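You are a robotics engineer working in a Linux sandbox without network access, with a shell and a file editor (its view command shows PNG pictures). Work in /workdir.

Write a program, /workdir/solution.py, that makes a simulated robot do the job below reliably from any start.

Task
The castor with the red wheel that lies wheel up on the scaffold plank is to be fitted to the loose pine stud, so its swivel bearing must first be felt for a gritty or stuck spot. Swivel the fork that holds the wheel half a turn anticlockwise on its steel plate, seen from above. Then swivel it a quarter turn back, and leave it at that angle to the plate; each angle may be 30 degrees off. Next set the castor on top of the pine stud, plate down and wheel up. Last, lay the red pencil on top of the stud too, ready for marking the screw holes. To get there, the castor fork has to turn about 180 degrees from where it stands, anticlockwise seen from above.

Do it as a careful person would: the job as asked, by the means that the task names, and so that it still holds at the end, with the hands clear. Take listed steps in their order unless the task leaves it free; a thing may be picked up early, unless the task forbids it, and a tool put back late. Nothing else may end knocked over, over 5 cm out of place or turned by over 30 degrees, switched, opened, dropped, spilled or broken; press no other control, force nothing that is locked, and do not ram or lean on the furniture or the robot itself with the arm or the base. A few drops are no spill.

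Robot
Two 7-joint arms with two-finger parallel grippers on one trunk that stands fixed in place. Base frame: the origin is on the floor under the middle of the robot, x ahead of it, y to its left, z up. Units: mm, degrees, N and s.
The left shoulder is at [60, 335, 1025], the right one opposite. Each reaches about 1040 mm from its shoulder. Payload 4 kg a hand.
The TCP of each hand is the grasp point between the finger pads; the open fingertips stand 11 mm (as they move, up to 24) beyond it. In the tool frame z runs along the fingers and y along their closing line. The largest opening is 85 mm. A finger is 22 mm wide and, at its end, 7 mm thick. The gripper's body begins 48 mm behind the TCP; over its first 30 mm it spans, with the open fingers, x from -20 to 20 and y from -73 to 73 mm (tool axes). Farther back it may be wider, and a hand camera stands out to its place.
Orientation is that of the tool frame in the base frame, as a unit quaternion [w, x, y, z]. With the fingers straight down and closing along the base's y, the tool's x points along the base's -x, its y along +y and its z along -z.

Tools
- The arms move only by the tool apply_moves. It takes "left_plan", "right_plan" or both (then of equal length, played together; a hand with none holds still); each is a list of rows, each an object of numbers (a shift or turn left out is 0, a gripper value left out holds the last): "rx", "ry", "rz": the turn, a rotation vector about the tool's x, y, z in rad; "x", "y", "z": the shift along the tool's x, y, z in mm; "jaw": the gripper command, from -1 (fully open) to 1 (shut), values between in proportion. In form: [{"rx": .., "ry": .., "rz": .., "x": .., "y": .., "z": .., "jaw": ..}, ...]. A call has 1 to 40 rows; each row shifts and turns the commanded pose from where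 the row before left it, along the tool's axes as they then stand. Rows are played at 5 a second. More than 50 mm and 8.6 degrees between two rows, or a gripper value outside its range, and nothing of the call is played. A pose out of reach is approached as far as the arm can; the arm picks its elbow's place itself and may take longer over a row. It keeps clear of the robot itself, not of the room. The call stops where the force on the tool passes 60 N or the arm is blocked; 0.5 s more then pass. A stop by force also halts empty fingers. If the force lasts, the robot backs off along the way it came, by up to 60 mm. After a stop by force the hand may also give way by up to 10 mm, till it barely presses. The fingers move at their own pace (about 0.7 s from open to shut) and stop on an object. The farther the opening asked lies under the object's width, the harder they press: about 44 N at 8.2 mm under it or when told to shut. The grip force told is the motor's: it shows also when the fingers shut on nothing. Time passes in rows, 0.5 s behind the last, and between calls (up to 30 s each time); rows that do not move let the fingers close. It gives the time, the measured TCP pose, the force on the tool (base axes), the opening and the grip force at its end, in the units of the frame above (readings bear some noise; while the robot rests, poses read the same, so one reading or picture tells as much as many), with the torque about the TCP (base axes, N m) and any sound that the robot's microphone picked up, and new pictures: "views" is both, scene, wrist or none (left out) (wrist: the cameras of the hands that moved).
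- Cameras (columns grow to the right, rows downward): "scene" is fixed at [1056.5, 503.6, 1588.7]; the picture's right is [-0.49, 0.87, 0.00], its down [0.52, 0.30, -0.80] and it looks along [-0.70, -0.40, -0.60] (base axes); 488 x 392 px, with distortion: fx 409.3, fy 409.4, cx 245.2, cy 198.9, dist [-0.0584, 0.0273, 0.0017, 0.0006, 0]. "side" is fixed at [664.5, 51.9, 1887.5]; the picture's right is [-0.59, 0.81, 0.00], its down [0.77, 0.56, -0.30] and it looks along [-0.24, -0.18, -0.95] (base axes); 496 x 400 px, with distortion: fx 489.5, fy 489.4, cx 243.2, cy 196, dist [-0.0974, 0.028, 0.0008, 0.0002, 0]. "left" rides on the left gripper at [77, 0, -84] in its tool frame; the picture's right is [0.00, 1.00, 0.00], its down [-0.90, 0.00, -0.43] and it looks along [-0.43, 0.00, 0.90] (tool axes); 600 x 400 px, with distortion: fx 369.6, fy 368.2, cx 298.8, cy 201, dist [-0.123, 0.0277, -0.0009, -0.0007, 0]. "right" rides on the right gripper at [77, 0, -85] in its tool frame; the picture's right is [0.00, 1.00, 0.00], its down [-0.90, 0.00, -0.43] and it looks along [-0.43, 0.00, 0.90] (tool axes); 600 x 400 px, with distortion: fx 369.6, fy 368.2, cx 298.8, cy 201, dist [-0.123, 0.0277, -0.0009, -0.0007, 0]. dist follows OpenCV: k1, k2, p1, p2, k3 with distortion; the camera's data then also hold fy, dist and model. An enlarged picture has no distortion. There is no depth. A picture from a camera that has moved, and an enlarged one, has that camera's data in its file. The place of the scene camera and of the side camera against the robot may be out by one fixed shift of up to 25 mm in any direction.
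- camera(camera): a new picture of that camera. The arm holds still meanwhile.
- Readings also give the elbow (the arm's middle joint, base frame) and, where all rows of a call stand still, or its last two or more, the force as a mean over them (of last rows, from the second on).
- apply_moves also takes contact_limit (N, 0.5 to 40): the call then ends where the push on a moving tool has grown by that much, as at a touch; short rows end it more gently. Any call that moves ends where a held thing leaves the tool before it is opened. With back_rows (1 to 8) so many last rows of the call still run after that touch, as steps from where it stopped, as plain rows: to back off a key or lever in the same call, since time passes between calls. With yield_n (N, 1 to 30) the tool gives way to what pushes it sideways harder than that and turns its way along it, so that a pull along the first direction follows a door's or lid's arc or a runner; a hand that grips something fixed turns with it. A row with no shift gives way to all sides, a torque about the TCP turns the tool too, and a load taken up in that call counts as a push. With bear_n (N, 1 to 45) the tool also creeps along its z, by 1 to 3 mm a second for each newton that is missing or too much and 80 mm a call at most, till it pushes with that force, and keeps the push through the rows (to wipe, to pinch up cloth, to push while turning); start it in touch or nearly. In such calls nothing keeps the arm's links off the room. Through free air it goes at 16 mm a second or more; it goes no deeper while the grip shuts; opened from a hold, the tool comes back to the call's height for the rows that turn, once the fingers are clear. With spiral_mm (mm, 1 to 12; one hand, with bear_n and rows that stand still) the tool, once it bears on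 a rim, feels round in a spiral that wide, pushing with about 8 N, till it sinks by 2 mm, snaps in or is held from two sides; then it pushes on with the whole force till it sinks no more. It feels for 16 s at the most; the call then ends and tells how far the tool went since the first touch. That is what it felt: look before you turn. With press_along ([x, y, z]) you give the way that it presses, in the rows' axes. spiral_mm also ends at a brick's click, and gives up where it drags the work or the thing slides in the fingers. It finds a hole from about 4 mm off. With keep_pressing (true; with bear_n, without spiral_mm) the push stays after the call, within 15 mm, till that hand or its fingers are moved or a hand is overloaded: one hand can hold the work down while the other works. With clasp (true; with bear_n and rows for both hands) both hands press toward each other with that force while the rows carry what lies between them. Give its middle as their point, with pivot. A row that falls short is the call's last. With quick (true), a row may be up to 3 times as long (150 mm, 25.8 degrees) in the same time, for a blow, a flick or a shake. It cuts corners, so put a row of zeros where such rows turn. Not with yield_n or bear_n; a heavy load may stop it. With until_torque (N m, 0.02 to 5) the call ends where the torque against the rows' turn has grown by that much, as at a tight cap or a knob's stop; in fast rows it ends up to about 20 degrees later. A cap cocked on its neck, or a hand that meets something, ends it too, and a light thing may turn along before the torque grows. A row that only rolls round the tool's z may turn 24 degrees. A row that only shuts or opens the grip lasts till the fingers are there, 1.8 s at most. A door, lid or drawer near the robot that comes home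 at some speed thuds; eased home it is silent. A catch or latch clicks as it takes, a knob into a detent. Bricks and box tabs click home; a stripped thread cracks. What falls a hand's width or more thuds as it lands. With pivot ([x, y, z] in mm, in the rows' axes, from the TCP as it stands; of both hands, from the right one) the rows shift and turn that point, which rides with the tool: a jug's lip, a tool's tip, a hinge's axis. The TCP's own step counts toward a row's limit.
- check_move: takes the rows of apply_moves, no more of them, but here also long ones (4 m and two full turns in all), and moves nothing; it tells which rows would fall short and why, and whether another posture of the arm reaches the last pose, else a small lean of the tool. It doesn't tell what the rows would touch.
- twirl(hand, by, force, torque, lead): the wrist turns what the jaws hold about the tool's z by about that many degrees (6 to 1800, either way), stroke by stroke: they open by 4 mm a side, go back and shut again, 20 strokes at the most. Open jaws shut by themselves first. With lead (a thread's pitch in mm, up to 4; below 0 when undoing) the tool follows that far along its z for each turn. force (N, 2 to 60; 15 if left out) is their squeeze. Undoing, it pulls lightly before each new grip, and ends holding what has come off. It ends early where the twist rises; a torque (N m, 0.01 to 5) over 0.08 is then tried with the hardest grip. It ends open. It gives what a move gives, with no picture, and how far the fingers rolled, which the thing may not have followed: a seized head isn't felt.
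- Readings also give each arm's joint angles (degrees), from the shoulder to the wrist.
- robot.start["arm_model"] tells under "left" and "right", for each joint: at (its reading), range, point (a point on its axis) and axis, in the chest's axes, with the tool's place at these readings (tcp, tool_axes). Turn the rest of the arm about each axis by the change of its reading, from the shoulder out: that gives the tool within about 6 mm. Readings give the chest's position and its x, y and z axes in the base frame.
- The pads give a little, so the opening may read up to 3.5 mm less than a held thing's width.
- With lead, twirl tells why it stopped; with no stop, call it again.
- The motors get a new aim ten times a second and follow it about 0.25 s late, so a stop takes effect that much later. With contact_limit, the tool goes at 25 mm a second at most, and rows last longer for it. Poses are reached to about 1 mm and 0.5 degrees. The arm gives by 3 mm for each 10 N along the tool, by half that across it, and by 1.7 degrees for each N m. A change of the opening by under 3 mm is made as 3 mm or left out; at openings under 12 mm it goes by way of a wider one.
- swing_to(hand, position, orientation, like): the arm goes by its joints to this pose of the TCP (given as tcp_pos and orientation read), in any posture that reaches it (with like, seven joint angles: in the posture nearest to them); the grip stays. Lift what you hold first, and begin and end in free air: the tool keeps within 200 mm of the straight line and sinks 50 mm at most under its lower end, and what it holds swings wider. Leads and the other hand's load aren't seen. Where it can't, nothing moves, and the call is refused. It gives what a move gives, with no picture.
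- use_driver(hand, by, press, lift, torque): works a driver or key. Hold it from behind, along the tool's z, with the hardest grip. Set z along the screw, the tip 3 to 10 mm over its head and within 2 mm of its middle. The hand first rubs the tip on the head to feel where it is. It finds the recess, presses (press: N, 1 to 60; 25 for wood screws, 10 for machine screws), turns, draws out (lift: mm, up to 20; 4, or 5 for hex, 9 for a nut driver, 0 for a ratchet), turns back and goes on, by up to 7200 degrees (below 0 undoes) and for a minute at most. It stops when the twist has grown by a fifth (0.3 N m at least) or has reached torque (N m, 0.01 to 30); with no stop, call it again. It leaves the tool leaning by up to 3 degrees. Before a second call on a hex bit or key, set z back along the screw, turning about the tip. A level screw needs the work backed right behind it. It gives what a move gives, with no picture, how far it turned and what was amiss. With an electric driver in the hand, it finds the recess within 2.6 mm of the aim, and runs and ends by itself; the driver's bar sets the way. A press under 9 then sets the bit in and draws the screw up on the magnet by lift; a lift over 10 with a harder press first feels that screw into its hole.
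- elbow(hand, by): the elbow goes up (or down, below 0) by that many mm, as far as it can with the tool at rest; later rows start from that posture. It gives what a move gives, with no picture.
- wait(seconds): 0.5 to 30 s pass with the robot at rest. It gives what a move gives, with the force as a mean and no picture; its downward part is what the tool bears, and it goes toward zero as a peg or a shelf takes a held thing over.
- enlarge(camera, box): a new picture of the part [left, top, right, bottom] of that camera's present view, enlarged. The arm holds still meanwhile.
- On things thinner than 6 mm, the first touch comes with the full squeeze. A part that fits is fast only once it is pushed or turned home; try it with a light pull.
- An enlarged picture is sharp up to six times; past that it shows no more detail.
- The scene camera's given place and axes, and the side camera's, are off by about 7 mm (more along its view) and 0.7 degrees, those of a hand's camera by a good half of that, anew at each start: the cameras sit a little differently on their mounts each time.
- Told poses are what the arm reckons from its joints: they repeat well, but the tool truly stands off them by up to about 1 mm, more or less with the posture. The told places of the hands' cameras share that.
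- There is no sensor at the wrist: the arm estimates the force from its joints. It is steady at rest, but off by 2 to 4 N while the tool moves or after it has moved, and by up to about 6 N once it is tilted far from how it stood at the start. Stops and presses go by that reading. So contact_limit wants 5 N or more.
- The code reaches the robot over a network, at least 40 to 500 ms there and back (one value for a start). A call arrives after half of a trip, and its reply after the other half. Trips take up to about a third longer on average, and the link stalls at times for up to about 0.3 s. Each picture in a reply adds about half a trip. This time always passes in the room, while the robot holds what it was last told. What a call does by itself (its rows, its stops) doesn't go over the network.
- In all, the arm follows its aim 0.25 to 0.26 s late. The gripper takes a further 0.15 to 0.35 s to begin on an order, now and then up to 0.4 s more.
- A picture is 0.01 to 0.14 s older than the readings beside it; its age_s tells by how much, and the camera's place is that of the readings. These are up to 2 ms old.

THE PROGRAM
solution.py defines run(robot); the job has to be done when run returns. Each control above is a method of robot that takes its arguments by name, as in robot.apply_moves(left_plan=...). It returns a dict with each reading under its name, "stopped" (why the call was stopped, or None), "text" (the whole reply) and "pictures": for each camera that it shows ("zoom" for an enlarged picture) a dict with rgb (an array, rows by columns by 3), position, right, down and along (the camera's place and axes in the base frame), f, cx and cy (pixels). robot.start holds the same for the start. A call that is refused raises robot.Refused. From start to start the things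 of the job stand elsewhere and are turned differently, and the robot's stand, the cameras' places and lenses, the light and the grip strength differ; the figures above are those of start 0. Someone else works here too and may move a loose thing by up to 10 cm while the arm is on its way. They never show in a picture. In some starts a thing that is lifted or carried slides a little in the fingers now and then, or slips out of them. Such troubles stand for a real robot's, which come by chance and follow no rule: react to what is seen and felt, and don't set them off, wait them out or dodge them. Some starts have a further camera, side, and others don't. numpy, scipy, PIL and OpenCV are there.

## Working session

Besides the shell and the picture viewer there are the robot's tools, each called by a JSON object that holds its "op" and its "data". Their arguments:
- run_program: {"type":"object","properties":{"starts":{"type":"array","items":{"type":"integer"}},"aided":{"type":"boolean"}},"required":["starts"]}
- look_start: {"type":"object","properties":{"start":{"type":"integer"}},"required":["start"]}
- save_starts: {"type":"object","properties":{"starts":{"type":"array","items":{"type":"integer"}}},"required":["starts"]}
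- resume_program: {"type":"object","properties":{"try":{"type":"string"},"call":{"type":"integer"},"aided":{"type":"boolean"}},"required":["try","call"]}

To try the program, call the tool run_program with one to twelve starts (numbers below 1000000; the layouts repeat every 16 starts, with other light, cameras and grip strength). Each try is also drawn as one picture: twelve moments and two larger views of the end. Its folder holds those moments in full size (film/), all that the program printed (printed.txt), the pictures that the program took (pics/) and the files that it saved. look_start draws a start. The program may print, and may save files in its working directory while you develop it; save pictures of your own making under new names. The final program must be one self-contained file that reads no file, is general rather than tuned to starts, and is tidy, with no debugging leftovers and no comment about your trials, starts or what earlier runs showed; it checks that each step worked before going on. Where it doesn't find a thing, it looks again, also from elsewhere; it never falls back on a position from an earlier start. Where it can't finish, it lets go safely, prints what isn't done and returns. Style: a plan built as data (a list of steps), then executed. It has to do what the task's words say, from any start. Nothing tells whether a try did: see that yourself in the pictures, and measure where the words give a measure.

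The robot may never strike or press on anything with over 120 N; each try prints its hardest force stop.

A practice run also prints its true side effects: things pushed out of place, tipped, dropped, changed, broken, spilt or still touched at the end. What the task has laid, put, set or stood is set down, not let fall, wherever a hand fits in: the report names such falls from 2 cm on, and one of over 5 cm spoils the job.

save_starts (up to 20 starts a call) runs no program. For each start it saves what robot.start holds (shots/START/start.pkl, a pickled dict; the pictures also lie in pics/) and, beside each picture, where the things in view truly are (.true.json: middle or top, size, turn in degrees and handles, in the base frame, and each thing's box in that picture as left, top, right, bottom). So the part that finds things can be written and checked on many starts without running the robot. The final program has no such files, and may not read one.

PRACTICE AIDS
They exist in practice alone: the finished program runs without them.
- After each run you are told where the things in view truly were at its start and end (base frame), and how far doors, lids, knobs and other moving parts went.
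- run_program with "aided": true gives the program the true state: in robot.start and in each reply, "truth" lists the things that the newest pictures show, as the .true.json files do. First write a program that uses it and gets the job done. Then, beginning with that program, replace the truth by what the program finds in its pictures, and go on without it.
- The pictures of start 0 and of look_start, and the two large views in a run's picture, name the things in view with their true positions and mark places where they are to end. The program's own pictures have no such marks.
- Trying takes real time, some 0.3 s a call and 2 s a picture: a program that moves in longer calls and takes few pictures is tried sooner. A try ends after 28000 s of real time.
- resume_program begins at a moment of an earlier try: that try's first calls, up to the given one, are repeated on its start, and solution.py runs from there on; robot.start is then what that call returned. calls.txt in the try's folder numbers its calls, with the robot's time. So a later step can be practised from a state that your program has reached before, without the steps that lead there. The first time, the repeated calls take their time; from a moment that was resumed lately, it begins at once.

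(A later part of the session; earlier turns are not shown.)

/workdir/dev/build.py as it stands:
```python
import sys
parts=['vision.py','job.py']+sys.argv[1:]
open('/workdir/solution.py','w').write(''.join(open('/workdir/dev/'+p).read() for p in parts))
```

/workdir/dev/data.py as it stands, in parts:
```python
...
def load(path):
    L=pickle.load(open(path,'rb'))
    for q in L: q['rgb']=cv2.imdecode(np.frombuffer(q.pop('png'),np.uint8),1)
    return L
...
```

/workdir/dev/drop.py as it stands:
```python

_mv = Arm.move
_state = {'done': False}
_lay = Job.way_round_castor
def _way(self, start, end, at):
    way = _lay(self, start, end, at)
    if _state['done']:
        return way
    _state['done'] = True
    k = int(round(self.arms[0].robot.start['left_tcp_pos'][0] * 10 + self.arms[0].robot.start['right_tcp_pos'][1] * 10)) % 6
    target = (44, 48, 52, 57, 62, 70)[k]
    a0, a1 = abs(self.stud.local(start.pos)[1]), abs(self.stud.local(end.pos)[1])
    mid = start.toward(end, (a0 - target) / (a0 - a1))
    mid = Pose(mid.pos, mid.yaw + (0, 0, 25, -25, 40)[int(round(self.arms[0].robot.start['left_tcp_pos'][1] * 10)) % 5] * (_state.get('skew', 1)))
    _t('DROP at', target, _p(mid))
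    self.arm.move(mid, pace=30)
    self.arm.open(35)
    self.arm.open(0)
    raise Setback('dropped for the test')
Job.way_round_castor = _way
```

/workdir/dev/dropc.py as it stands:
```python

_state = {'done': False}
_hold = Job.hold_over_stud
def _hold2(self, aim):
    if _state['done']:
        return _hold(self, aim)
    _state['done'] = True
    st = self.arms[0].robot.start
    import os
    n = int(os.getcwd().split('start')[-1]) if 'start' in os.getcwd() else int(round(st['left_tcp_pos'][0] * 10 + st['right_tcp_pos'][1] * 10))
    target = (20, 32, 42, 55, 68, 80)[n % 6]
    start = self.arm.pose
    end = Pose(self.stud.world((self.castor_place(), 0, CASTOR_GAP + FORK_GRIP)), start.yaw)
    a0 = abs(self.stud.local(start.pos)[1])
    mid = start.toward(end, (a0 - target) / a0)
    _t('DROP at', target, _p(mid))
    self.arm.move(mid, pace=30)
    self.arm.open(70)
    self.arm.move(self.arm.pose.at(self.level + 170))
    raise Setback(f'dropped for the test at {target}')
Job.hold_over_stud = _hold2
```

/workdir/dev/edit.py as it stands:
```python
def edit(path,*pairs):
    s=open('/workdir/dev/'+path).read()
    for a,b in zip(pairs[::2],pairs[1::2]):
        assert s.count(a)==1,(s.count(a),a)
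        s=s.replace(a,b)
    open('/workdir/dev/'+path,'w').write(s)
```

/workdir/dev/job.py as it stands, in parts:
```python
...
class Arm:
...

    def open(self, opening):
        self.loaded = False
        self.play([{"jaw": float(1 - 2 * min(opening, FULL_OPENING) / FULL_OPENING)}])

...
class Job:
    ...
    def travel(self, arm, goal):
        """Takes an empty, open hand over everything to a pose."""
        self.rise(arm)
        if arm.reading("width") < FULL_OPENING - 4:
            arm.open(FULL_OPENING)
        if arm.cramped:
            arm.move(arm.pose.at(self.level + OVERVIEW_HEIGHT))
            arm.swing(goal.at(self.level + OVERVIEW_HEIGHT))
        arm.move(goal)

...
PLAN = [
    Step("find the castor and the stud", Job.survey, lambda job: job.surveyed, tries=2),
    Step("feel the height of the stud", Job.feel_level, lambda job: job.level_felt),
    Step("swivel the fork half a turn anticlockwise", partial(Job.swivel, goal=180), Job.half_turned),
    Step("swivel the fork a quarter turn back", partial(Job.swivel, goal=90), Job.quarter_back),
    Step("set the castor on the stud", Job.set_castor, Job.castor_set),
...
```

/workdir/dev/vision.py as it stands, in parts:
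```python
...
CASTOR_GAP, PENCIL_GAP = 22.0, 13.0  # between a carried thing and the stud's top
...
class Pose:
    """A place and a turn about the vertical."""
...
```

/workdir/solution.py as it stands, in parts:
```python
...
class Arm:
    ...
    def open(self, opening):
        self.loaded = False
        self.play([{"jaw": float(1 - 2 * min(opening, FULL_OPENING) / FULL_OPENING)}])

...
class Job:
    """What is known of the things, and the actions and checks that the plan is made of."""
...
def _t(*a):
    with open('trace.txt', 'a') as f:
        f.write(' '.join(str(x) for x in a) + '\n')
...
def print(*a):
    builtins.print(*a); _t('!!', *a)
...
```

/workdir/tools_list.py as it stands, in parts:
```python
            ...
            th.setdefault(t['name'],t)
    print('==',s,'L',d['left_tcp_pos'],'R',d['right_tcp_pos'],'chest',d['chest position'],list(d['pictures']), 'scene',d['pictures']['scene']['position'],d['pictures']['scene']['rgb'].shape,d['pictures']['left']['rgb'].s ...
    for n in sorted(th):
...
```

{"op": "run_program", "data": {"starts": [202,218,301,304], "aided": true}}

```text
start 202: the program ran to its end; ended at 76 s after 40 calls; force stops 0; side effects: none; picture: runs/017_start202/film.png
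truly, at the start (base frame, mm): castor fork middle [514.0, 130.0, 886.0], turned to -0.0 degrees (shut 0.0, open 360.0); swivel castor middle [520.0, 130.0, 864.0], turned -180.0 degrees; pine stud middle [530.0, -30.0, 879.0], turned -178.0 degrees; carpenter pencil middle [628.0, -160.0, 864.0], turned 175.0 degrees; castor wheel middle [502.0, 130.0, 912.0], turned to -0.0 degrees (shut 0.0, open 360.0); impact driver middle [517.0, -575.0, 891.0], turned -80.0 degrees
truly, at the end (base frame, mm): castor fork middle [526.0, 131.0, 886.0], turned to 180.2 degrees (shut 0.0, open 360.0); swivel castor middle [519.0, 131.0, 864.0], turned -180.0 degrees; pine stud middle [530.0, -30.0, 879.0], turned -178.0 degrees; carpenter pencil middle [628.0, -160.0, 864.0], turned 175.0 degrees; castor wheel middle [537.0, 131.0, 912.0], turned to -0.5 degrees (shut 0.0, open 360.0); impact driver middle [517.0, -575.0, 891.0], turned -80.0 degrees; impact driver direction switch middle [495.0, -579.0, 887.0], slid to -0.0 (shut 0.0, open 7.0); impact driver trigger middle [517.0, -596.0, 891.0], slid to -0.0 (shut 0.0, open 8.0); impact driver chuck middle [478.0, -658.0, 889.0], turned to 0.8 degrees (shut 0.0, open 360.0); battery pack middle [626.0, -545.0, 896.0], turned -80.0 degrees
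truly, parts that move: castor fork turns from 0 (shut) to 360 (open) degrees: -0 at the start, -0.5 to 180.5 on the way, 180.2 at the end; castor wheel turns from 0 (shut) to 360 (open) degrees: -0 at the start, -0.5 to -0 on the way, -0.5 at the end; impact driver direction switch slides from 0 (shut) to 7 (open) mm: -0 at the start, -0 to -0 on the way, -0 at the end; impact driver trigger slides from 0 (shut) to 8 (open) mm: -0 at the start, -0 to -0 on the way, -0 at the end; impact driver chuck turns from 0 (shut) to 360 (open) degrees: 0.8 at the start, 0.8 to 0.8 on the way, 0.8 at the end
Done.

start 218: the program ran to its end; ended at 124 s after 44 calls; force stops 0; side effects: none; picture: runs/017_start218/film.png
truly, at the start (base frame, mm): castor fork middle [514.0, 130.0, 886.0], turned to -0.0 degrees (shut 0.0, open 360.0); swivel castor middle [520.0, 130.0, 864.0], turned 180.0 degrees; pine stud middle [530.0, -30.0, 879.0], turned -178.0 degrees; carpenter pencil middle [627.0, -160.0, 864.0], turned 175.0 degrees; castor wheel middle [502.0, 130.0, 912.0], turned to -0.0 degrees (shut 0.0, open 360.0)
truly, at the end (base frame, mm): castor fork middle [524.0, 130.0, 886.0], turned to 179.8 degrees (shut 0.0, open 360.0); swivel castor middle [518.0, 130.0, 864.0], turned 179.0 degrees; pine stud middle [530.0, -30.0, 879.0], turned -178.0 degrees; carpenter pencil middle [627.0, -160.0, 864.0], turned 175.0 degrees; castor wheel middle [536.0, 129.0, 912.0], turned to -0.6 degrees (shut 0.0, open 360.0); impact driver middle [517.0, -576.0, 891.0], turned -80.0 degrees; impact driver direction switch middle [495.0, -580.0, 887.0], slid to -0.0 (shut 0.0, open 7.0); impact driver trigger middle [517.0, -596.0, 891.0], slid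 to -0.0 (shut 0.0, open 8.0); impact driver chuck middle [478.0, -658.0, 889.0], turned to 0.8 degrees (shut 0.0, open 360.0); battery pack middle [626.0, -546.0, 896.0], turned -80.0 degrees
truly, parts that move: castor fork turns from 0 (shut) to 360 (open) degrees: -0 at the start, -0 to 179.8 on the way, 179.8 at the end; castor wheel turns from 0 (shut) to 360 (open) degrees: -0 at the start, -0.6 to -0 on the way, -0.6 at the end; impact driver chuck turns from 0 (shut) to 360 (open) degrees: 0.8 at the start, 0.8 to 0.8 on the way, 0.8 at the end; impact driver direction switch slides from 0 (shut) to 7 (open) mm: -0 at the start, -0 to -0 on the way, -0 at the end; impact driver trigger slides from 0 (shut) to 8 (open) mm: -0 at the start, -0 to -0 on the way, -0 at the end
flipped 1 left [-11.7, 11.7, -40.4, 79.5, -172.4, -91.5, -27.5]
flipped 1 right [-2.0, 15.8, -37.2, 70.9, -170.6, -96.2, -33.0]
Done.

start 301: the program ran to its end; ended at 133 s after 48 calls; force stops 0; side effects: none; picture: runs/017_start301/film.png
truly, at the start (base frame, mm): castor fork middle [514.0, 80.0, 886.0], turned to -0.0 degrees (shut 0.0, open 360.0); swivel castor middle [520.0, 80.0, 864.0], turned 180.0 degrees; pine stud middle [530.0, -80.0, 879.0], turned -178.0 degrees; carpenter pencil middle [518.0, -199.0, 864.0], turned 174.0 degrees; castor wheel middle [502.0, 80.0, 912.0], turned to -0.0 degrees (shut 0.0, open 360.0); impact driver middle [517.0, -626.0, 891.0], turned -80.0 degrees; battery pack middle [626.0, -596.0, 896.0], turned -80.0 degrees
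truly, at the end (base frame, mm): castor fork middle [525.0, 79.0, 886.0], turned to 178.7 degrees (shut 0.0, open 360.0); swivel castor middle [519.0, 79.0, 864.0], turned -178.0 degrees; pine stud middle [530.0, -80.0, 879.0], turned -178.0 degrees; carpenter pencil middle [518.0, -199.0, 864.0], turned 174.0 degrees; castor wheel middle [537.0, 79.0, 912.0], turned to -0.1 degrees (shut 0.0, open 360.0)
truly, parts that move: castor fork turns from 0 (shut) to 360 (open) degrees: -0 at the start, -0.5 to 179.3 on the way, 178.7 at the end; castor wheel turns from 0 (shut) to 360 (open) degrees: -0 at the start, -0.1 to -0 on the way, -0.1 at the end
flipped 1 left [4.2, 22.2, -38.5, 76.9, -166.3, -85.4, -41.8]
flipped 1 right [-18.2, 21.1, -44.1, 76.5, -165.1, -88.1, -24.2]
Done.

start 304: the program ran to its end; ended at 102 s after 44 calls; force stops 0; side effects: none; picture: runs/017_start304/film.png
truly, at the start (base frame, mm): castor fork middle [514.0, -20.0, 886.0], turned to -0.0 degrees (shut 0.0, open 360.0); swivel castor middle [520.0, -20.0, 864.0], turned -180.0 degrees; pine stud middle [530.0, -180.0, 879.0], turned -178.0 degrees; carpenter pencil middle [498.0, -320.0, 864.0], turned -180.0 degrees; castor wheel middle [502.0, -20.0, 912.0], turned to -0.0 degrees (shut 0.0, open 360.0); impact driver middle [517.0, -725.0, 891.0], turned -80.0 degrees; battery pack middle [626.0, -695.0, 896.0], turned -80.0 degrees
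truly, at the end (base frame, mm): castor fork middle [524.0, -21.0, 886.0], turned to 181.6 degrees (shut 0.0, open 360.0); swivel castor middle [518.0, -21.0, 864.0], turned 179.0 degrees; pine stud middle [530.0, -180.0, 879.0], turned -178.0 degrees; carpenter pencil middle [498.0, -320.0, 864.0], turned -180.0 degrees; castor wheel middle [536.0, -21.0, 912.0], turned to -1.0 degrees (shut 0.0, open 360.0); casing piece middle [550.0, 580.0, 868.0], turned -177.0 degrees
truly, parts that move: castor fork turns from 0 (shut) to 360 (open) degrees: -0 at the start, -0 to 181.6 on the way, 181.6 at the end; castor wheel turns from 0 (shut) to 360 (open) degrees: -0 at the start, -1 to -0 on the way, -1 at the end
flipped 0 left [172.9, -32.6, 110.0, 70.0, 30.5, 96.4, 124.4]
flipped 0 right [124.1, -16.7, 128.5, 86.0, 13.2, 83.3, -175.8]
Done.
```

```bash
cd /workdir; for s in 202 218 301 304; do echo == $s; grep -B2 -A2 "  swing" runs/017_start$s/trace.txt | sed 's/survey\/search\/home_in\/look_for_//' | cut -c1-190; done
```

```text
== 202
4.3 r castor/overview/employ/travel/move 8 P [349.2, -430.2, 1127.5] 311.8 F [0.5, 0.8, -0.6] w 85.1 0.0 q [-62, 0, -41, 92, 0, 88, 152]  
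5.6 l castor/overview/travel/move 3 P [474.0, 266.7, 1127.0] 0.1 F [-0.1, 0.6, -1.3] w 85.1 0.0 q [139, -34, 92, 77, 34, 100, 140]  
      swing ('left', 12.3, ([371.6, 114.5, 1127.2], 6.1), [6.7, 11.5, -35.3, 81.0, 6.7, 89.7, 132.4], None)
13.3 l castor/overview/travel/move 2 P [371.5, 114.4, 1127.3] 6.1 F [-0.2, -0.3, -0.8] w 85.1 0.0 q [7, 12, -35, 81, 7, 90, 132]  
   pic 0 castor/overview {'castor for': ([520.0, 130.0, 871.0], -0.0), 'pine stud': ([530.0, -30.0, 879.0], -178.0), 'carpenter ': ([628.0, -160.0, 864.0], 175.0)}
== 218
      first_glimpse [518.2, 125.2, 857.0]
33.2 r castor/overview/employ/travel/move 2 P [429.2, -164.9, 1127.3] 0.1 F [-1.5, 0.6, 0.9] w 85.2 0.1 q [-2, 16, -37, 76, -170, -91, -33]  
      swing ('right', 46.8, ([349.9, -430.0, 1126.5], 311.9), [-28.3, -0.9, -8.6, 92.6, -0.4, 88.2, 151.6], None)
47.8 r castor/overview/employ/travel/move 2 P [350.6, -430.1, 1127.7] 311.8 F [0.2, -0.4, 0.0] w 85.2 0.0 q [-28, -1, -9, 92, 0, 89, 151]  
48.8 l castor/overview/travel/move 2 P [413.8, 200.9, 1127.1] 359.7 F [-0.9, -0.7, 1.5] w 85.2 0.1 q [-12, 12, -40, 81, -172, -90, -28]  
      swing ('left', 63.5, ([368.8, 111.1, 1126.6], 5.6), [7.1, 11.3, -35.4, 81.2, 6.6, 89.4, 132.3], None)
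64.4 l castor/overview/travel/move 2 P [369.1, 111.2, 1127.6] 5.2 F [-0.8, -1.2, 1.0] w 85.2 0.2 q [7, 11, -36, 81, 7, 90, 133]  
   pic 0 castor/overview {'castor for': ([520.0, 130.0, 871.0], -0.0), 'pine stud': ([530.0, -30.0, 879.0], -178.0), 'carpenter ': ([627.0, -160.0, 864.0], 175.0)}
== 301
      first_glimpse [519.5, 80.1, 864.3]
33.2 r castor/overview/employ/travel/move 2 P [482.1, -249.0, 1134.5] 0.3 F [-0.2, -0.8, -0.1] w 85.2 0.0 q [-18, 21, -44, 70, -166, -94, -23]  
      swing ('right', 44.4, ([350.2, -429.7, 1134.5], 312.0), [-30.1, -0.8, -10.6, 91.0, -0.2, 89.7, 151.5], None)
45.5 r castor/overview/employ/travel/move 2 P [349.8, -430.5, 1133.6] 312.0 F [-0.9, 1.2, 0.5] w 85.2 0.0 q [-30, -1, -10, 91, 0, 90, 152]  
46.7 l castor/overview/travel/move 3 P [445.9, 111.9, 1134.2] 360.0 F [-1.9, -0.1, 0.4] w 85.2 0.0 q [5, 22, -39, 68, -166, -94, -41]  
      swing ('left', 66.0, ([369.4, 77.3, 1134.6], 0.9), [11.1, 15.1, -38.6, 76.2, 9.5, 91.9, 130.7], None)
67.1 l castor/overview/travel/move 2 P [369.5, 77.5, 1134.5] 0.9 F [-1.3, -1.4, -0.1] w 85.2 0.0 q [11, 15, -39, 76, 9, 92, 131]  
   pic 0 castor/overview {'castor for': ([520.0, 80.0, 871.0], -0.0), 'pine stud': ([530.0, -80.0, 879.0], -178.0), 'carpenter ': ([518.0, -199.0, 864.0], 174.0)}
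== 304
      first_glimpse [526.1, -23.8, 847.6]
15.6 l castor/overview/employ/travel/move 2 P [452.9, 82.1, 1117.6] 0.0 F [-0.3, -0.5, -0.1] w 85.2 0.1 q [174, -33, 110, 69, 31, 98, 124]  
      swing ('left', 25.3, ([349.8, 429.7, 1117.8], 48.3), [-11.3, -1.2, 7.9, 94.5, 0.1, 86.7, 150.9], None)
26.4 l castor/overview/employ/travel/move 2 P [350.7, 430.2, 1117.7] 48.3 F [0.2, -0.4, 0.9] w 85.2 0.0 q [-11, -1, 8, 94, 0, 87, 151]  
27.6 r castor/overview/travel/move 2 P [452.5, -434.0, 1117.6] 0.0 F [-2.2, 1.2, -0.4] w 85.2 0.0 q [126, -16, 130, 80, 13, 90, -175]  
      swing ('right', 43.5, ([376.1, -23.8, 1117.3], 359.8), [20.4, 21.1, -36.6, 71.5, 12.3, 91.3, 125.0], None)
44.6 r castor/overview/travel/move 2 P [376.1, -23.8, 1117.6] 360.3 F [-0.2, -1.2, -0.5] w 85.2 0.1 q [20, 21, -37, 71, 12, 91, 125]  
   pic 0 castor/overview {'castor for': ([520.0, -20.0, 871.0], -0.0), 'pine stud': ([530.0, -180.0, 879.0], -178.0), 'carpenter ': ([498.0, -320.0, 864.0], -180.0)}
```

```bash
cd /workdir/dev; python3 build.py; cat > glimpse.py <<'E'
import sys,pickle,glob,json,numpy as np,types
sys.path.insert(0,'/workdir')
from multiprocessing import Pool
import solution as S
def one(f):
    s=pickle.load(open(f,'rb'))
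    T=json.load(open(f.replace('start.pkl','pics/000_scene.true.json')))
    T=T if isinstance(T,list) else T.get('things',T)
    c=[t for t in T if t['name']=='swivel castor']
    c=np.array([*c[0]['centre'][:2],860.]) if c else None
    out=[]
    for keep in (('scene','side','left','right'),('scene','left','right'),('scene',)):
        st={**s,'pictures':{k:v for k,v in s['pictures'].items() if k in keep}}
        j=S.Job(types.SimpleNamespace(start=st))
        out.append((np.round(j.hint-c) if c is not None else np.round(j.hint)).astype(int).tolist())
    return f.split('/')[-2],out
if __name__=='__main__':
    with Pool(2) as P:
        for n,o in P.map(one,sorted(glob.glob('/workdir/shots/*/start.pkl'))):
            if max(np.abs(o).max(1))>25: print(n,o)
E
OMP_NUM_THREADS=1 python3 glimpse.py
```

```text
0 [[-3, -6, -70], [-20, -24, -25], [-20, -24, -25]]
1 [[-6, 0, -2], [-6, 0, -2], [17, 27, -5]]
10 [[-1, -5, -10], [8, -1, -9], [-17, 28, 0]]
11 [[-9, -17, -26], [11, 3, -7], [-5, 12, 1]]
2 [[0, 2, 1], [0, 2, 1], [-42, 44, -17]]
202 [[1, 0, -3], [1, 0, -3], [-31, 32, -1]]
218 [[-2, -5, -3], [-2, -5, -3], [-20, -130, 87]]
234 [[5, 0, -11], [5, 0, -11], [-11, 31, -19]]
250 [[6, 1, -6], [6, 1, -6], [-20, -130, 34]]
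266 [[7, -1, -10], [7, -1, -10], [-10, 39, -10]]
298 [[-3, -11, -3], [-3, -11, -3], [-17, 28, 4]]
3 [[2, -1, -4], [2, -1, -4], [-27, 26, 0]]
303 [[5, -4, -5], [5, -4, -5], [-11, 38, -20]]
304 [[6, -4, -13], [6, -4, -13], [-25, 30, -25]]
305 [[8, 0, -8], [8, 0, -8], [-78, -14, -35]]
308 [[-5, -1, 5], [-5, -1, 5], [-20, -80, 28]]
310 [[4, -3, -6], [4, -3, -6], [-23, 32, -2]]
330 [[-12, 1, -3], [0, -3, -5], [-2, 31, -33]]
6 [[2, -5, -32], [-4, -1, 5], [-21, 34, -23]]
9 [[2, 0, -4], [2, 0, -4], [-16, 42, -14]]
```

```bash
cd /workdir; sed -n 1,52p solution.py; python3 -m pyflakes solution.py 2>&1 | head; awk 'length>118{print FILENAME": "FNR": "length}' solution.py; python3 - <<'E'
import ast,re
src=open('/workdir/solution.py').read(); t=ast.parse(src)
names=[n.name for n in ast.walk(t) if isinstance(n,(ast.FunctionDef,ast.ClassDef))]+[x.id for n in t.body if isinstance(n,ast.Assign) for tt in n.targets for x in ast.walk(tt) if isinstance(x,ast.Name)]
print('unused:',[n for n in names if len(re.findall(r'\b'+n+r'\b',src))<2])
print(re.findall(r'open\(.*|import .*',src))
E
```

```text
"""Swivels a castor's fork on its plate, then puts the castor and a pencil on a pine stud."""

import itertools
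from collections import Counter
from contextlib import suppress
from dataclasses import dataclass, replace
from functools import partial
from typing import Callable

import cv2
import numpy as np
from scipy.optimize import least_squares
from scipy.spatial.transform import Rotation

# Sizes of the things of the job, in mm.
WHEEL_RADIUS, WHEEL_WIDTH, WHEEL_BEVEL = 35.0, 26.6, 1.5
AXLE_HEIGHT, TRAIL = 52.3, 18.0
FORK_WIDTH = 38.0
PLATE = (84.0, 64.0, 3.0)
STUD = (420.0, 89.0, 38.0)
PENCIL_LENGTH = 175.0
PENCIL_BODY = (152.0, 13.6, 7.0)

# The robot, in mm, degrees and N.
SHOULDER = np.array([60.0, 335.0, 1025.0])
WRIST_HEIGHT, WRIST_REACH, WRIST_SWING = 310.0, 715.0, 150.0
EASY_POSTURE = (0.0, 20.0, -30.0, 80.0, 10.0, 85.0)
FULL_OPENING = 85.0
TOUCH = 7.0
FINGERS_DOWN = np.diag([-1.0, 1.0, -1.0])
REST = {"x": 0.0}
PARK = (350.0, 430.0)
NEAREST_AIM = 440.0

# Heights of the TCP over the plank, or over what the thing rests on.
OVERVIEW_HEIGHT, CLEAR_HEIGHT, CASTOR_LOOK = 270.0, 160.0, 135.0
FORK_GRIP, PENCIL_GRIP = 50.0, 25.5

OVERVIEW_BACK = 150.0  # from the hand to what it looks at from above
CASTOR_GAP, PENCIL_GAP = 22.0, 13.0  # between a carried thing and the stud's top
SPACING = 150.0  # between the middles of the castor and the pencil on the stud
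LEAST_ROOM = 6.0  # beside a finger that goes down
ANGLE_TOLERANCE = 15.0
PLATE_EVIDENCE = 8.0
STUD_EVIDENCE, HALF_HIDDEN_STUD_EVIDENCE = 0.9, 0.65
SEARCH_SHIFTS = ((0, 0), (0, -180), (0, 180), (130, 0), (-100, 0), (0, -400), (0, 400))
MOST_STEPS = 50

UP = np.array([0.0, 0.0, 1.0])


# ---------------------------------------------------------------- geometry
python3.13: No module named pyflakes
unused: ['run']
['import itertools', 'import Counter', 'import suppress', 'import dataclass, replace', 'import partial', 'import Callable', 'import cv2', 'import numpy as np', 'import least_squares', 'import Rotation', 'open(self, opening):', 'open(FULL_OPENING)', 'open(self.arm.reading("width") + 22)', 'open(opening)', 'open(FORK_WIDTH + 22)', 'open(0)', 'open(opening)']
```

```bash
cd /workdir/dev; sed -i 's/def open(self, opening)/def set_opening(self, opening)/; s/arm\.open(/arm.set_opening(/g' job.py drop.py dropc.py; python3 - <<'E'
from edit import edit
edit('vision.py', '''OVERVIEW_BACK = 150.0  # from the hand to what it looks at from above
CASTOR_GAP''', '''# Distances that the moves keep, in mm.
OVERVIEW_BACK = 150.0  # from the hand to what it looks at from above
CASTOR_GAP''',
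'''LEAST_ROOM = 6.0  # beside a finger that goes down
ANGLE_TOLERANCE = 15.0
PLATE_EVIDENCE = 8.0
STUD_EVIDENCE, HALF_HIDDEN_STUD_EVIDENCE = 0.9, 0.65
SEARCH_SHIFTS = ((0, 0), (0, -180), (0, 180), (130, 0), (-100, 0), (0, -400), (0, 400))
MOST_STEPS = 50
''', '''LEAST_ROOM = 6.0  # beside a finger that goes down
SEARCH_SHIFTS = ((0, 0), (0, -180), (0, 180), (130, 0), (-100, 0), (0, -400), (0, 400))

# What the checks ask for.
ANGLE_TOLERANCE = 15.0
PLATE_EVIDENCE = 8.0
STUD_EVIDENCE, HALF_HIDDEN_STUD_EVIDENCE = 0.9, 0.65
MOST_STEPS = 50
''',
'''PARK = (350.0, 430.0)
NEAREST_AIM = 440.0
''', '''PARK = (350.0, 430.0)  # where an idle hand waits, ahead and aside
NEAREST_AIM = 440.0  # looking at nearer places would bring a hand too close to the trunk
''')
import pickle,glob,numpy as np
print({tuple(np.round(pickle.load(open(f,'rb'))['chest position'],-1)) for f in glob.glob('../shots/*/start.pkl')})
E
cat > moved.py <<'E'

_seen = set()
def _corrupt(job, what, shift, turn):
    if what == 'stud':
        job.stud = Pose(job.stud.pos + shift, job.stud.yaw + turn)
    else:
        job.castor = replace(job.castor, fork=Pose(job.castor.pos + shift, job.castor.fork.yaw + turn), plate_yaw=job.castor.plate_yaw + turn)
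    print('belief moved', what, shift, turn)
def _k(job):
    st = job.arms[0].robot.start
    return int(round(st['left_tcp_pos'][0] * 10 + st['right_tcp_pos'][1] * 10))
def _before(i, fn):
    old = PLAN[i]
    def action(job):
        if i not in _seen:
            _seen.add(i); fn(job)
        old.action(job)
    PLAN[i] = replace(old, action=action)
_before(1, lambda j: _corrupt(j, 'stud', (20, -75, 0), 0))
_before(2, lambda j: _corrupt(j, 'castor', ((40, 30, 0), (-60, 70, 0), (15, -10, 0))[_k(j) % 3], (10, 25, 0)[_k(j) % 3]))
_before(4, lambda j: _corrupt(j, 'stud', ((0, 60, 0), (-30, -80, 0), (85, 10, 0), (-90, -20, 0))[_k(j) % 4], (0, 20, -15, 0)[_k(j) % 4]))
E
python3 build.py debug.py moved.py
```

```text
{(np.float64(0.0), np.float64(-0.0), np.float64(1020.0))}
```

{"op": "run_program", "data": {"starts": [302,303,305,306,307], "aided": true}}

```text
start 302: the program ran to its end; ended at 272 s after 130 calls; force stops 0; side effects: none; picture: runs/018_start302/film.png
truly, at the start (base frame, mm): castor fork middle [514.0, 80.0, 886.0], turned to -0.0 degrees (shut 0.0, open 360.0); swivel castor middle [520.0, 80.0, 864.0], turned -180.0 degrees; pine stud middle [530.0, -80.0, 879.0], turned -178.0 degrees; carpenter pencil middle [583.0, -222.0, 864.0], turned 168.0 degrees; castor wheel middle [502.0, 80.0, 912.0], turned to -0.0 degrees (shut 0.0, open 360.0)
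truly, at the end (base frame, mm): castor fork middle [591.0, -81.0, 925.0], turned to 92.0 degrees (shut 0.0, open 360.0); swivel castor middle [590.0, -75.0, 903.0], turned -179.0 degrees; pine stud middle [530.0, -80.0, 879.0], turned -178.0 degrees; carpenter pencil middle [431.0, -83.0, 901.0], turned -178.0 degrees; castor wheel middle [591.0, -93.0, 951.0], turned to 0.3 degrees (shut 0.0, open 360.0); casing piece middle [550.0, 680.0, 868.0], turned -177.0 degrees
truly, parts that move: castor fork turns from 0 (shut) to 360 (open) degrees: -0 at the start, -0.2 to 177.4 on the way, 92 at the end; castor wheel turns from 0 (shut) to 360 (open) degrees: -0 at the start, -0 to 0.5 on the way, 0.3 at the end; impact driver direction switch slides from 0 (shut) to 7 (open) mm: -0 at the start, -0 to -0 on the way, -0 at the end; impact driver trigger slides from 0 (shut) to 8 (open) mm: -0 at the start, -0 to -0 on the way, -0 at the end
belief moved stud (20, -75, 0) 0
Trying to feel the height of the stud: the stud wasn't felt where it was seen
belief moved castor (-60, 70, 0) 25
Trying to swivel the fork half a turn anticlockwise: the castor isn't where it was
belief moved stud (-30, -80, 0) 20
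Trying to set the castor on the stud: the stud doesn't show under the castor
Done.

start 303: the program ran to its end; ended at 204 s after 109 calls; force stops 0; side effects: none; picture: runs/018_start303/film.png
truly, at the start (base frame, mm): castor fork middle [514.0, 80.0, 886.0], turned to -0.0 degrees (shut 0.0, open 360.0); swivel castor middle [520.0, 80.0, 864.0], turned 180.0 degrees; pine stud middle [530.0, -80.0, 879.0], turned -178.0 degrees; carpenter pencil middle [448.0, -207.0, 864.0], turned -148.0 degrees; castor wheel middle [502.0, 80.0, 912.0], turned to -0.0 degrees (shut 0.0, open 360.0)
truly, at the end (base frame, mm): castor fork middle [591.0, -82.0, 925.0], turned to 90.8 degrees (shut 0.0, open 360.0); swivel castor middle [590.0, -75.0, 903.0], turned -178.0 degrees; pine stud middle [530.0, -80.0, 879.0], turned -178.0 degrees; carpenter pencil middle [431.0, -83.0, 901.0], turned -178.0 degrees; castor wheel middle [591.0, -93.0, 951.0], turned to -2.4 degrees (shut 0.0, open 360.0); casing piece middle [550.0, 680.0, 868.0], turned -177.0 degrees
truly, parts that move: castor fork turns from 0 (shut) to 360 (open) degrees: -0 at the start, -0 to 180.4 on the way, 90.8 at the end; castor wheel turns from 0 (shut) to 360 (open) degrees: -0 at the start, -2.5 to 1.3 on the way, -2.4 at the end
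belief moved stud (20, -75, 0) 0
Trying to feel the height of the stud: the stud wasn't felt where it was seen
belief moved castor (15, -10, 0) 0
belief moved stud (0, 60, 0) 0
Trying to set the castor on the stud: the stud doesn't show under the castor
Done.

start 305: the program ran to its end; ended at 224 s after 114 calls; force stops 0; side effects: none; picture: runs/018_start305/film.png
truly, at the start (base frame, mm): castor fork middle [514.0, 130.0, 886.0], turned to -0.0 degrees (shut 0.0, open 360.0); swivel castor middle [520.0, 130.0, 864.0], turned 180.0 degrees; pine stud middle [530.0, -30.0, 879.0], turned -178.0 degrees; carpenter pencil middle [645.0, -181.0, 864.0], turned 28.0 degrees; castor wheel middle [502.0, 130.0, 912.0], turned to -0.0 degrees (shut 0.0, open 360.0)
truly, at the end (base frame, mm): castor fork middle [473.0, -34.0, 925.0], turned to 92.2 degrees (shut 0.0, open 360.0); swivel castor middle [472.0, -28.0, 903.0], turned 179.0 degrees; pine stud middle [530.0, -28.0, 879.0], turned -178.0 degrees; carpenter pencil middle [641.0, -27.0, 901.0], turned 2.0 degrees; castor wheel middle [473.0, -46.0, 951.0], turned to -4.0 degrees (shut 0.0, open 360.0)
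truly, parts that move: castor fork turns from 0 (shut) to 360 (open) degrees: -0 at the start, -0 to 178.4 on the way, 92.2 at the end; castor wheel turns from 0 (shut) to 360 (open) degrees: -0 at the start, -4.1 to 1.3 on the way, -4 at the end
belief moved stud (20, -75, 0) 0
Trying to feel the height of the stud: the stud wasn't felt where it was seen
belief moved castor (15, -10, 0) 0
belief moved stud (0, 60, 0) 0
Trying to set the castor on the stud: the stud doesn't show under the castor
Done.

start 306: the program ran to its end; ended at 180 s after 92 calls; force stops 0; side effects: none; picture: runs/018_start306/film.png
truly, at the start (base frame, mm): castor fork middle [514.0, 130.0, 886.0], turned to -0.0 degrees (shut 0.0, open 360.0); swivel castor middle [520.0, 130.0, 864.0], turned 180.0 degrees; pine stud middle [530.0, -30.0, 879.0], turned -178.0 degrees; carpenter pencil middle [604.0, -168.0, 864.0], turned -177.0 degrees; castor wheel middle [502.0, 130.0, 912.0], turned to -0.0 degrees (shut 0.0, open 360.0)
truly, at the end (base frame, mm): castor fork middle [467.0, -34.0, 925.0], turned to 89.6 degrees (shut 0.0, open 360.0); swivel castor middle [469.0, -28.0, 903.0], turned 166.0 degrees; pine stud middle [530.0, -28.0, 879.0], turned -178.0 degrees; carpenter pencil middle [610.0, -24.0, 901.0], turned -178.0 degrees; castor wheel middle [464.0, -46.0, 951.0], turned to 0.3 degrees (shut 0.0, open 360.0); casing piece middle [550.0, 730.0, 868.0], turned -177.0 degrees
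truly, parts that move: castor fork turns from 0 (shut) to 360 (open) degrees: -0 at the start, -0.5 to 177.6 on the way, 89.6 at the end; castor wheel turns from 0 (shut) to 360 (open) degrees: -0 at the start, -0 to 0.3 on the way, 0.3 at the end
belief moved stud (20, -75, 0) 0
Trying to feel the height of the stud: the stud wasn't felt where it was seen
belief moved castor (15, -10, 0) 0
belief moved stud (85, 10, 0) -15
Done.

start 307: the program ran to its end; ended at 180 s after 89 calls; force stops 0; side effects: none; picture: runs/018_start307/film.png
truly, at the start (base frame, mm): castor fork middle [514.0, 80.0, 886.0], turned to -0.0 degrees (shut 0.0, open 360.0); swivel castor middle [520.0, 80.0, 864.0], turned 180.0 degrees; pine stud middle [530.0, -80.0, 879.0], turned -178.0 degrees; carpenter pencil middle [626.0, -219.0, 864.0], turned 170.0 degrees; castor wheel middle [502.0, 80.0, 912.0], turned to -0.0 degrees (shut 0.0, open 360.0)
truly, at the end (base frame, mm): castor fork middle [378.0, -91.0, 925.0], turned to 90.2 degrees (shut 0.0, open 360.0); swivel castor middle [378.0, -85.0, 903.0], turned -178.0 degrees; pine stud middle [530.0, -80.0, 879.0], turned -178.0 degrees; carpenter pencil middle [517.0, -82.0, 901.0], turned -177.0 degrees; castor wheel middle [378.0, -103.0, 951.0], turned to 0.1 degrees (shut 0.0, open 360.0); casing piece middle [550.0, 680.0, 868.0], turned -177.0 degrees
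truly, parts that move: castor fork turns from 0 (shut) to 360 (open) degrees: -0 at the start, -0 to 177.8 on the way, 90.2 at the end; castor wheel turns from 0 (shut) to 360 (open) degrees: -0 at the start, -0 to 0.1 on the way, 0.1 at the end; impact driver trigger slides from 0 (shut) to 8 (open) mm: -0 at the start, -0 to -0 on the way, -0 at the end
belief moved stud (20, -75, 0) 0
Trying to feel the height of the stud: the stud wasn't felt where it was seen
belief moved castor (40, 30, 0) 10
belief moved stud (-90, -20, 0) 0
Done.
```

```bash
cd /workdir/dev; python3 build.py; cd ..; grep -c "_t(\|pickle\|trace" solution.py; tail -3 solution.py; md5sum solution.py
```

```text
0
    if not job.hands_clear():
        attempt("let go", Job.let_go)
    print("Not done: " + "; ".join(undone) if undone else "Done.")
6257eca3325131eed41e9d5db37d761c  solution.py
```

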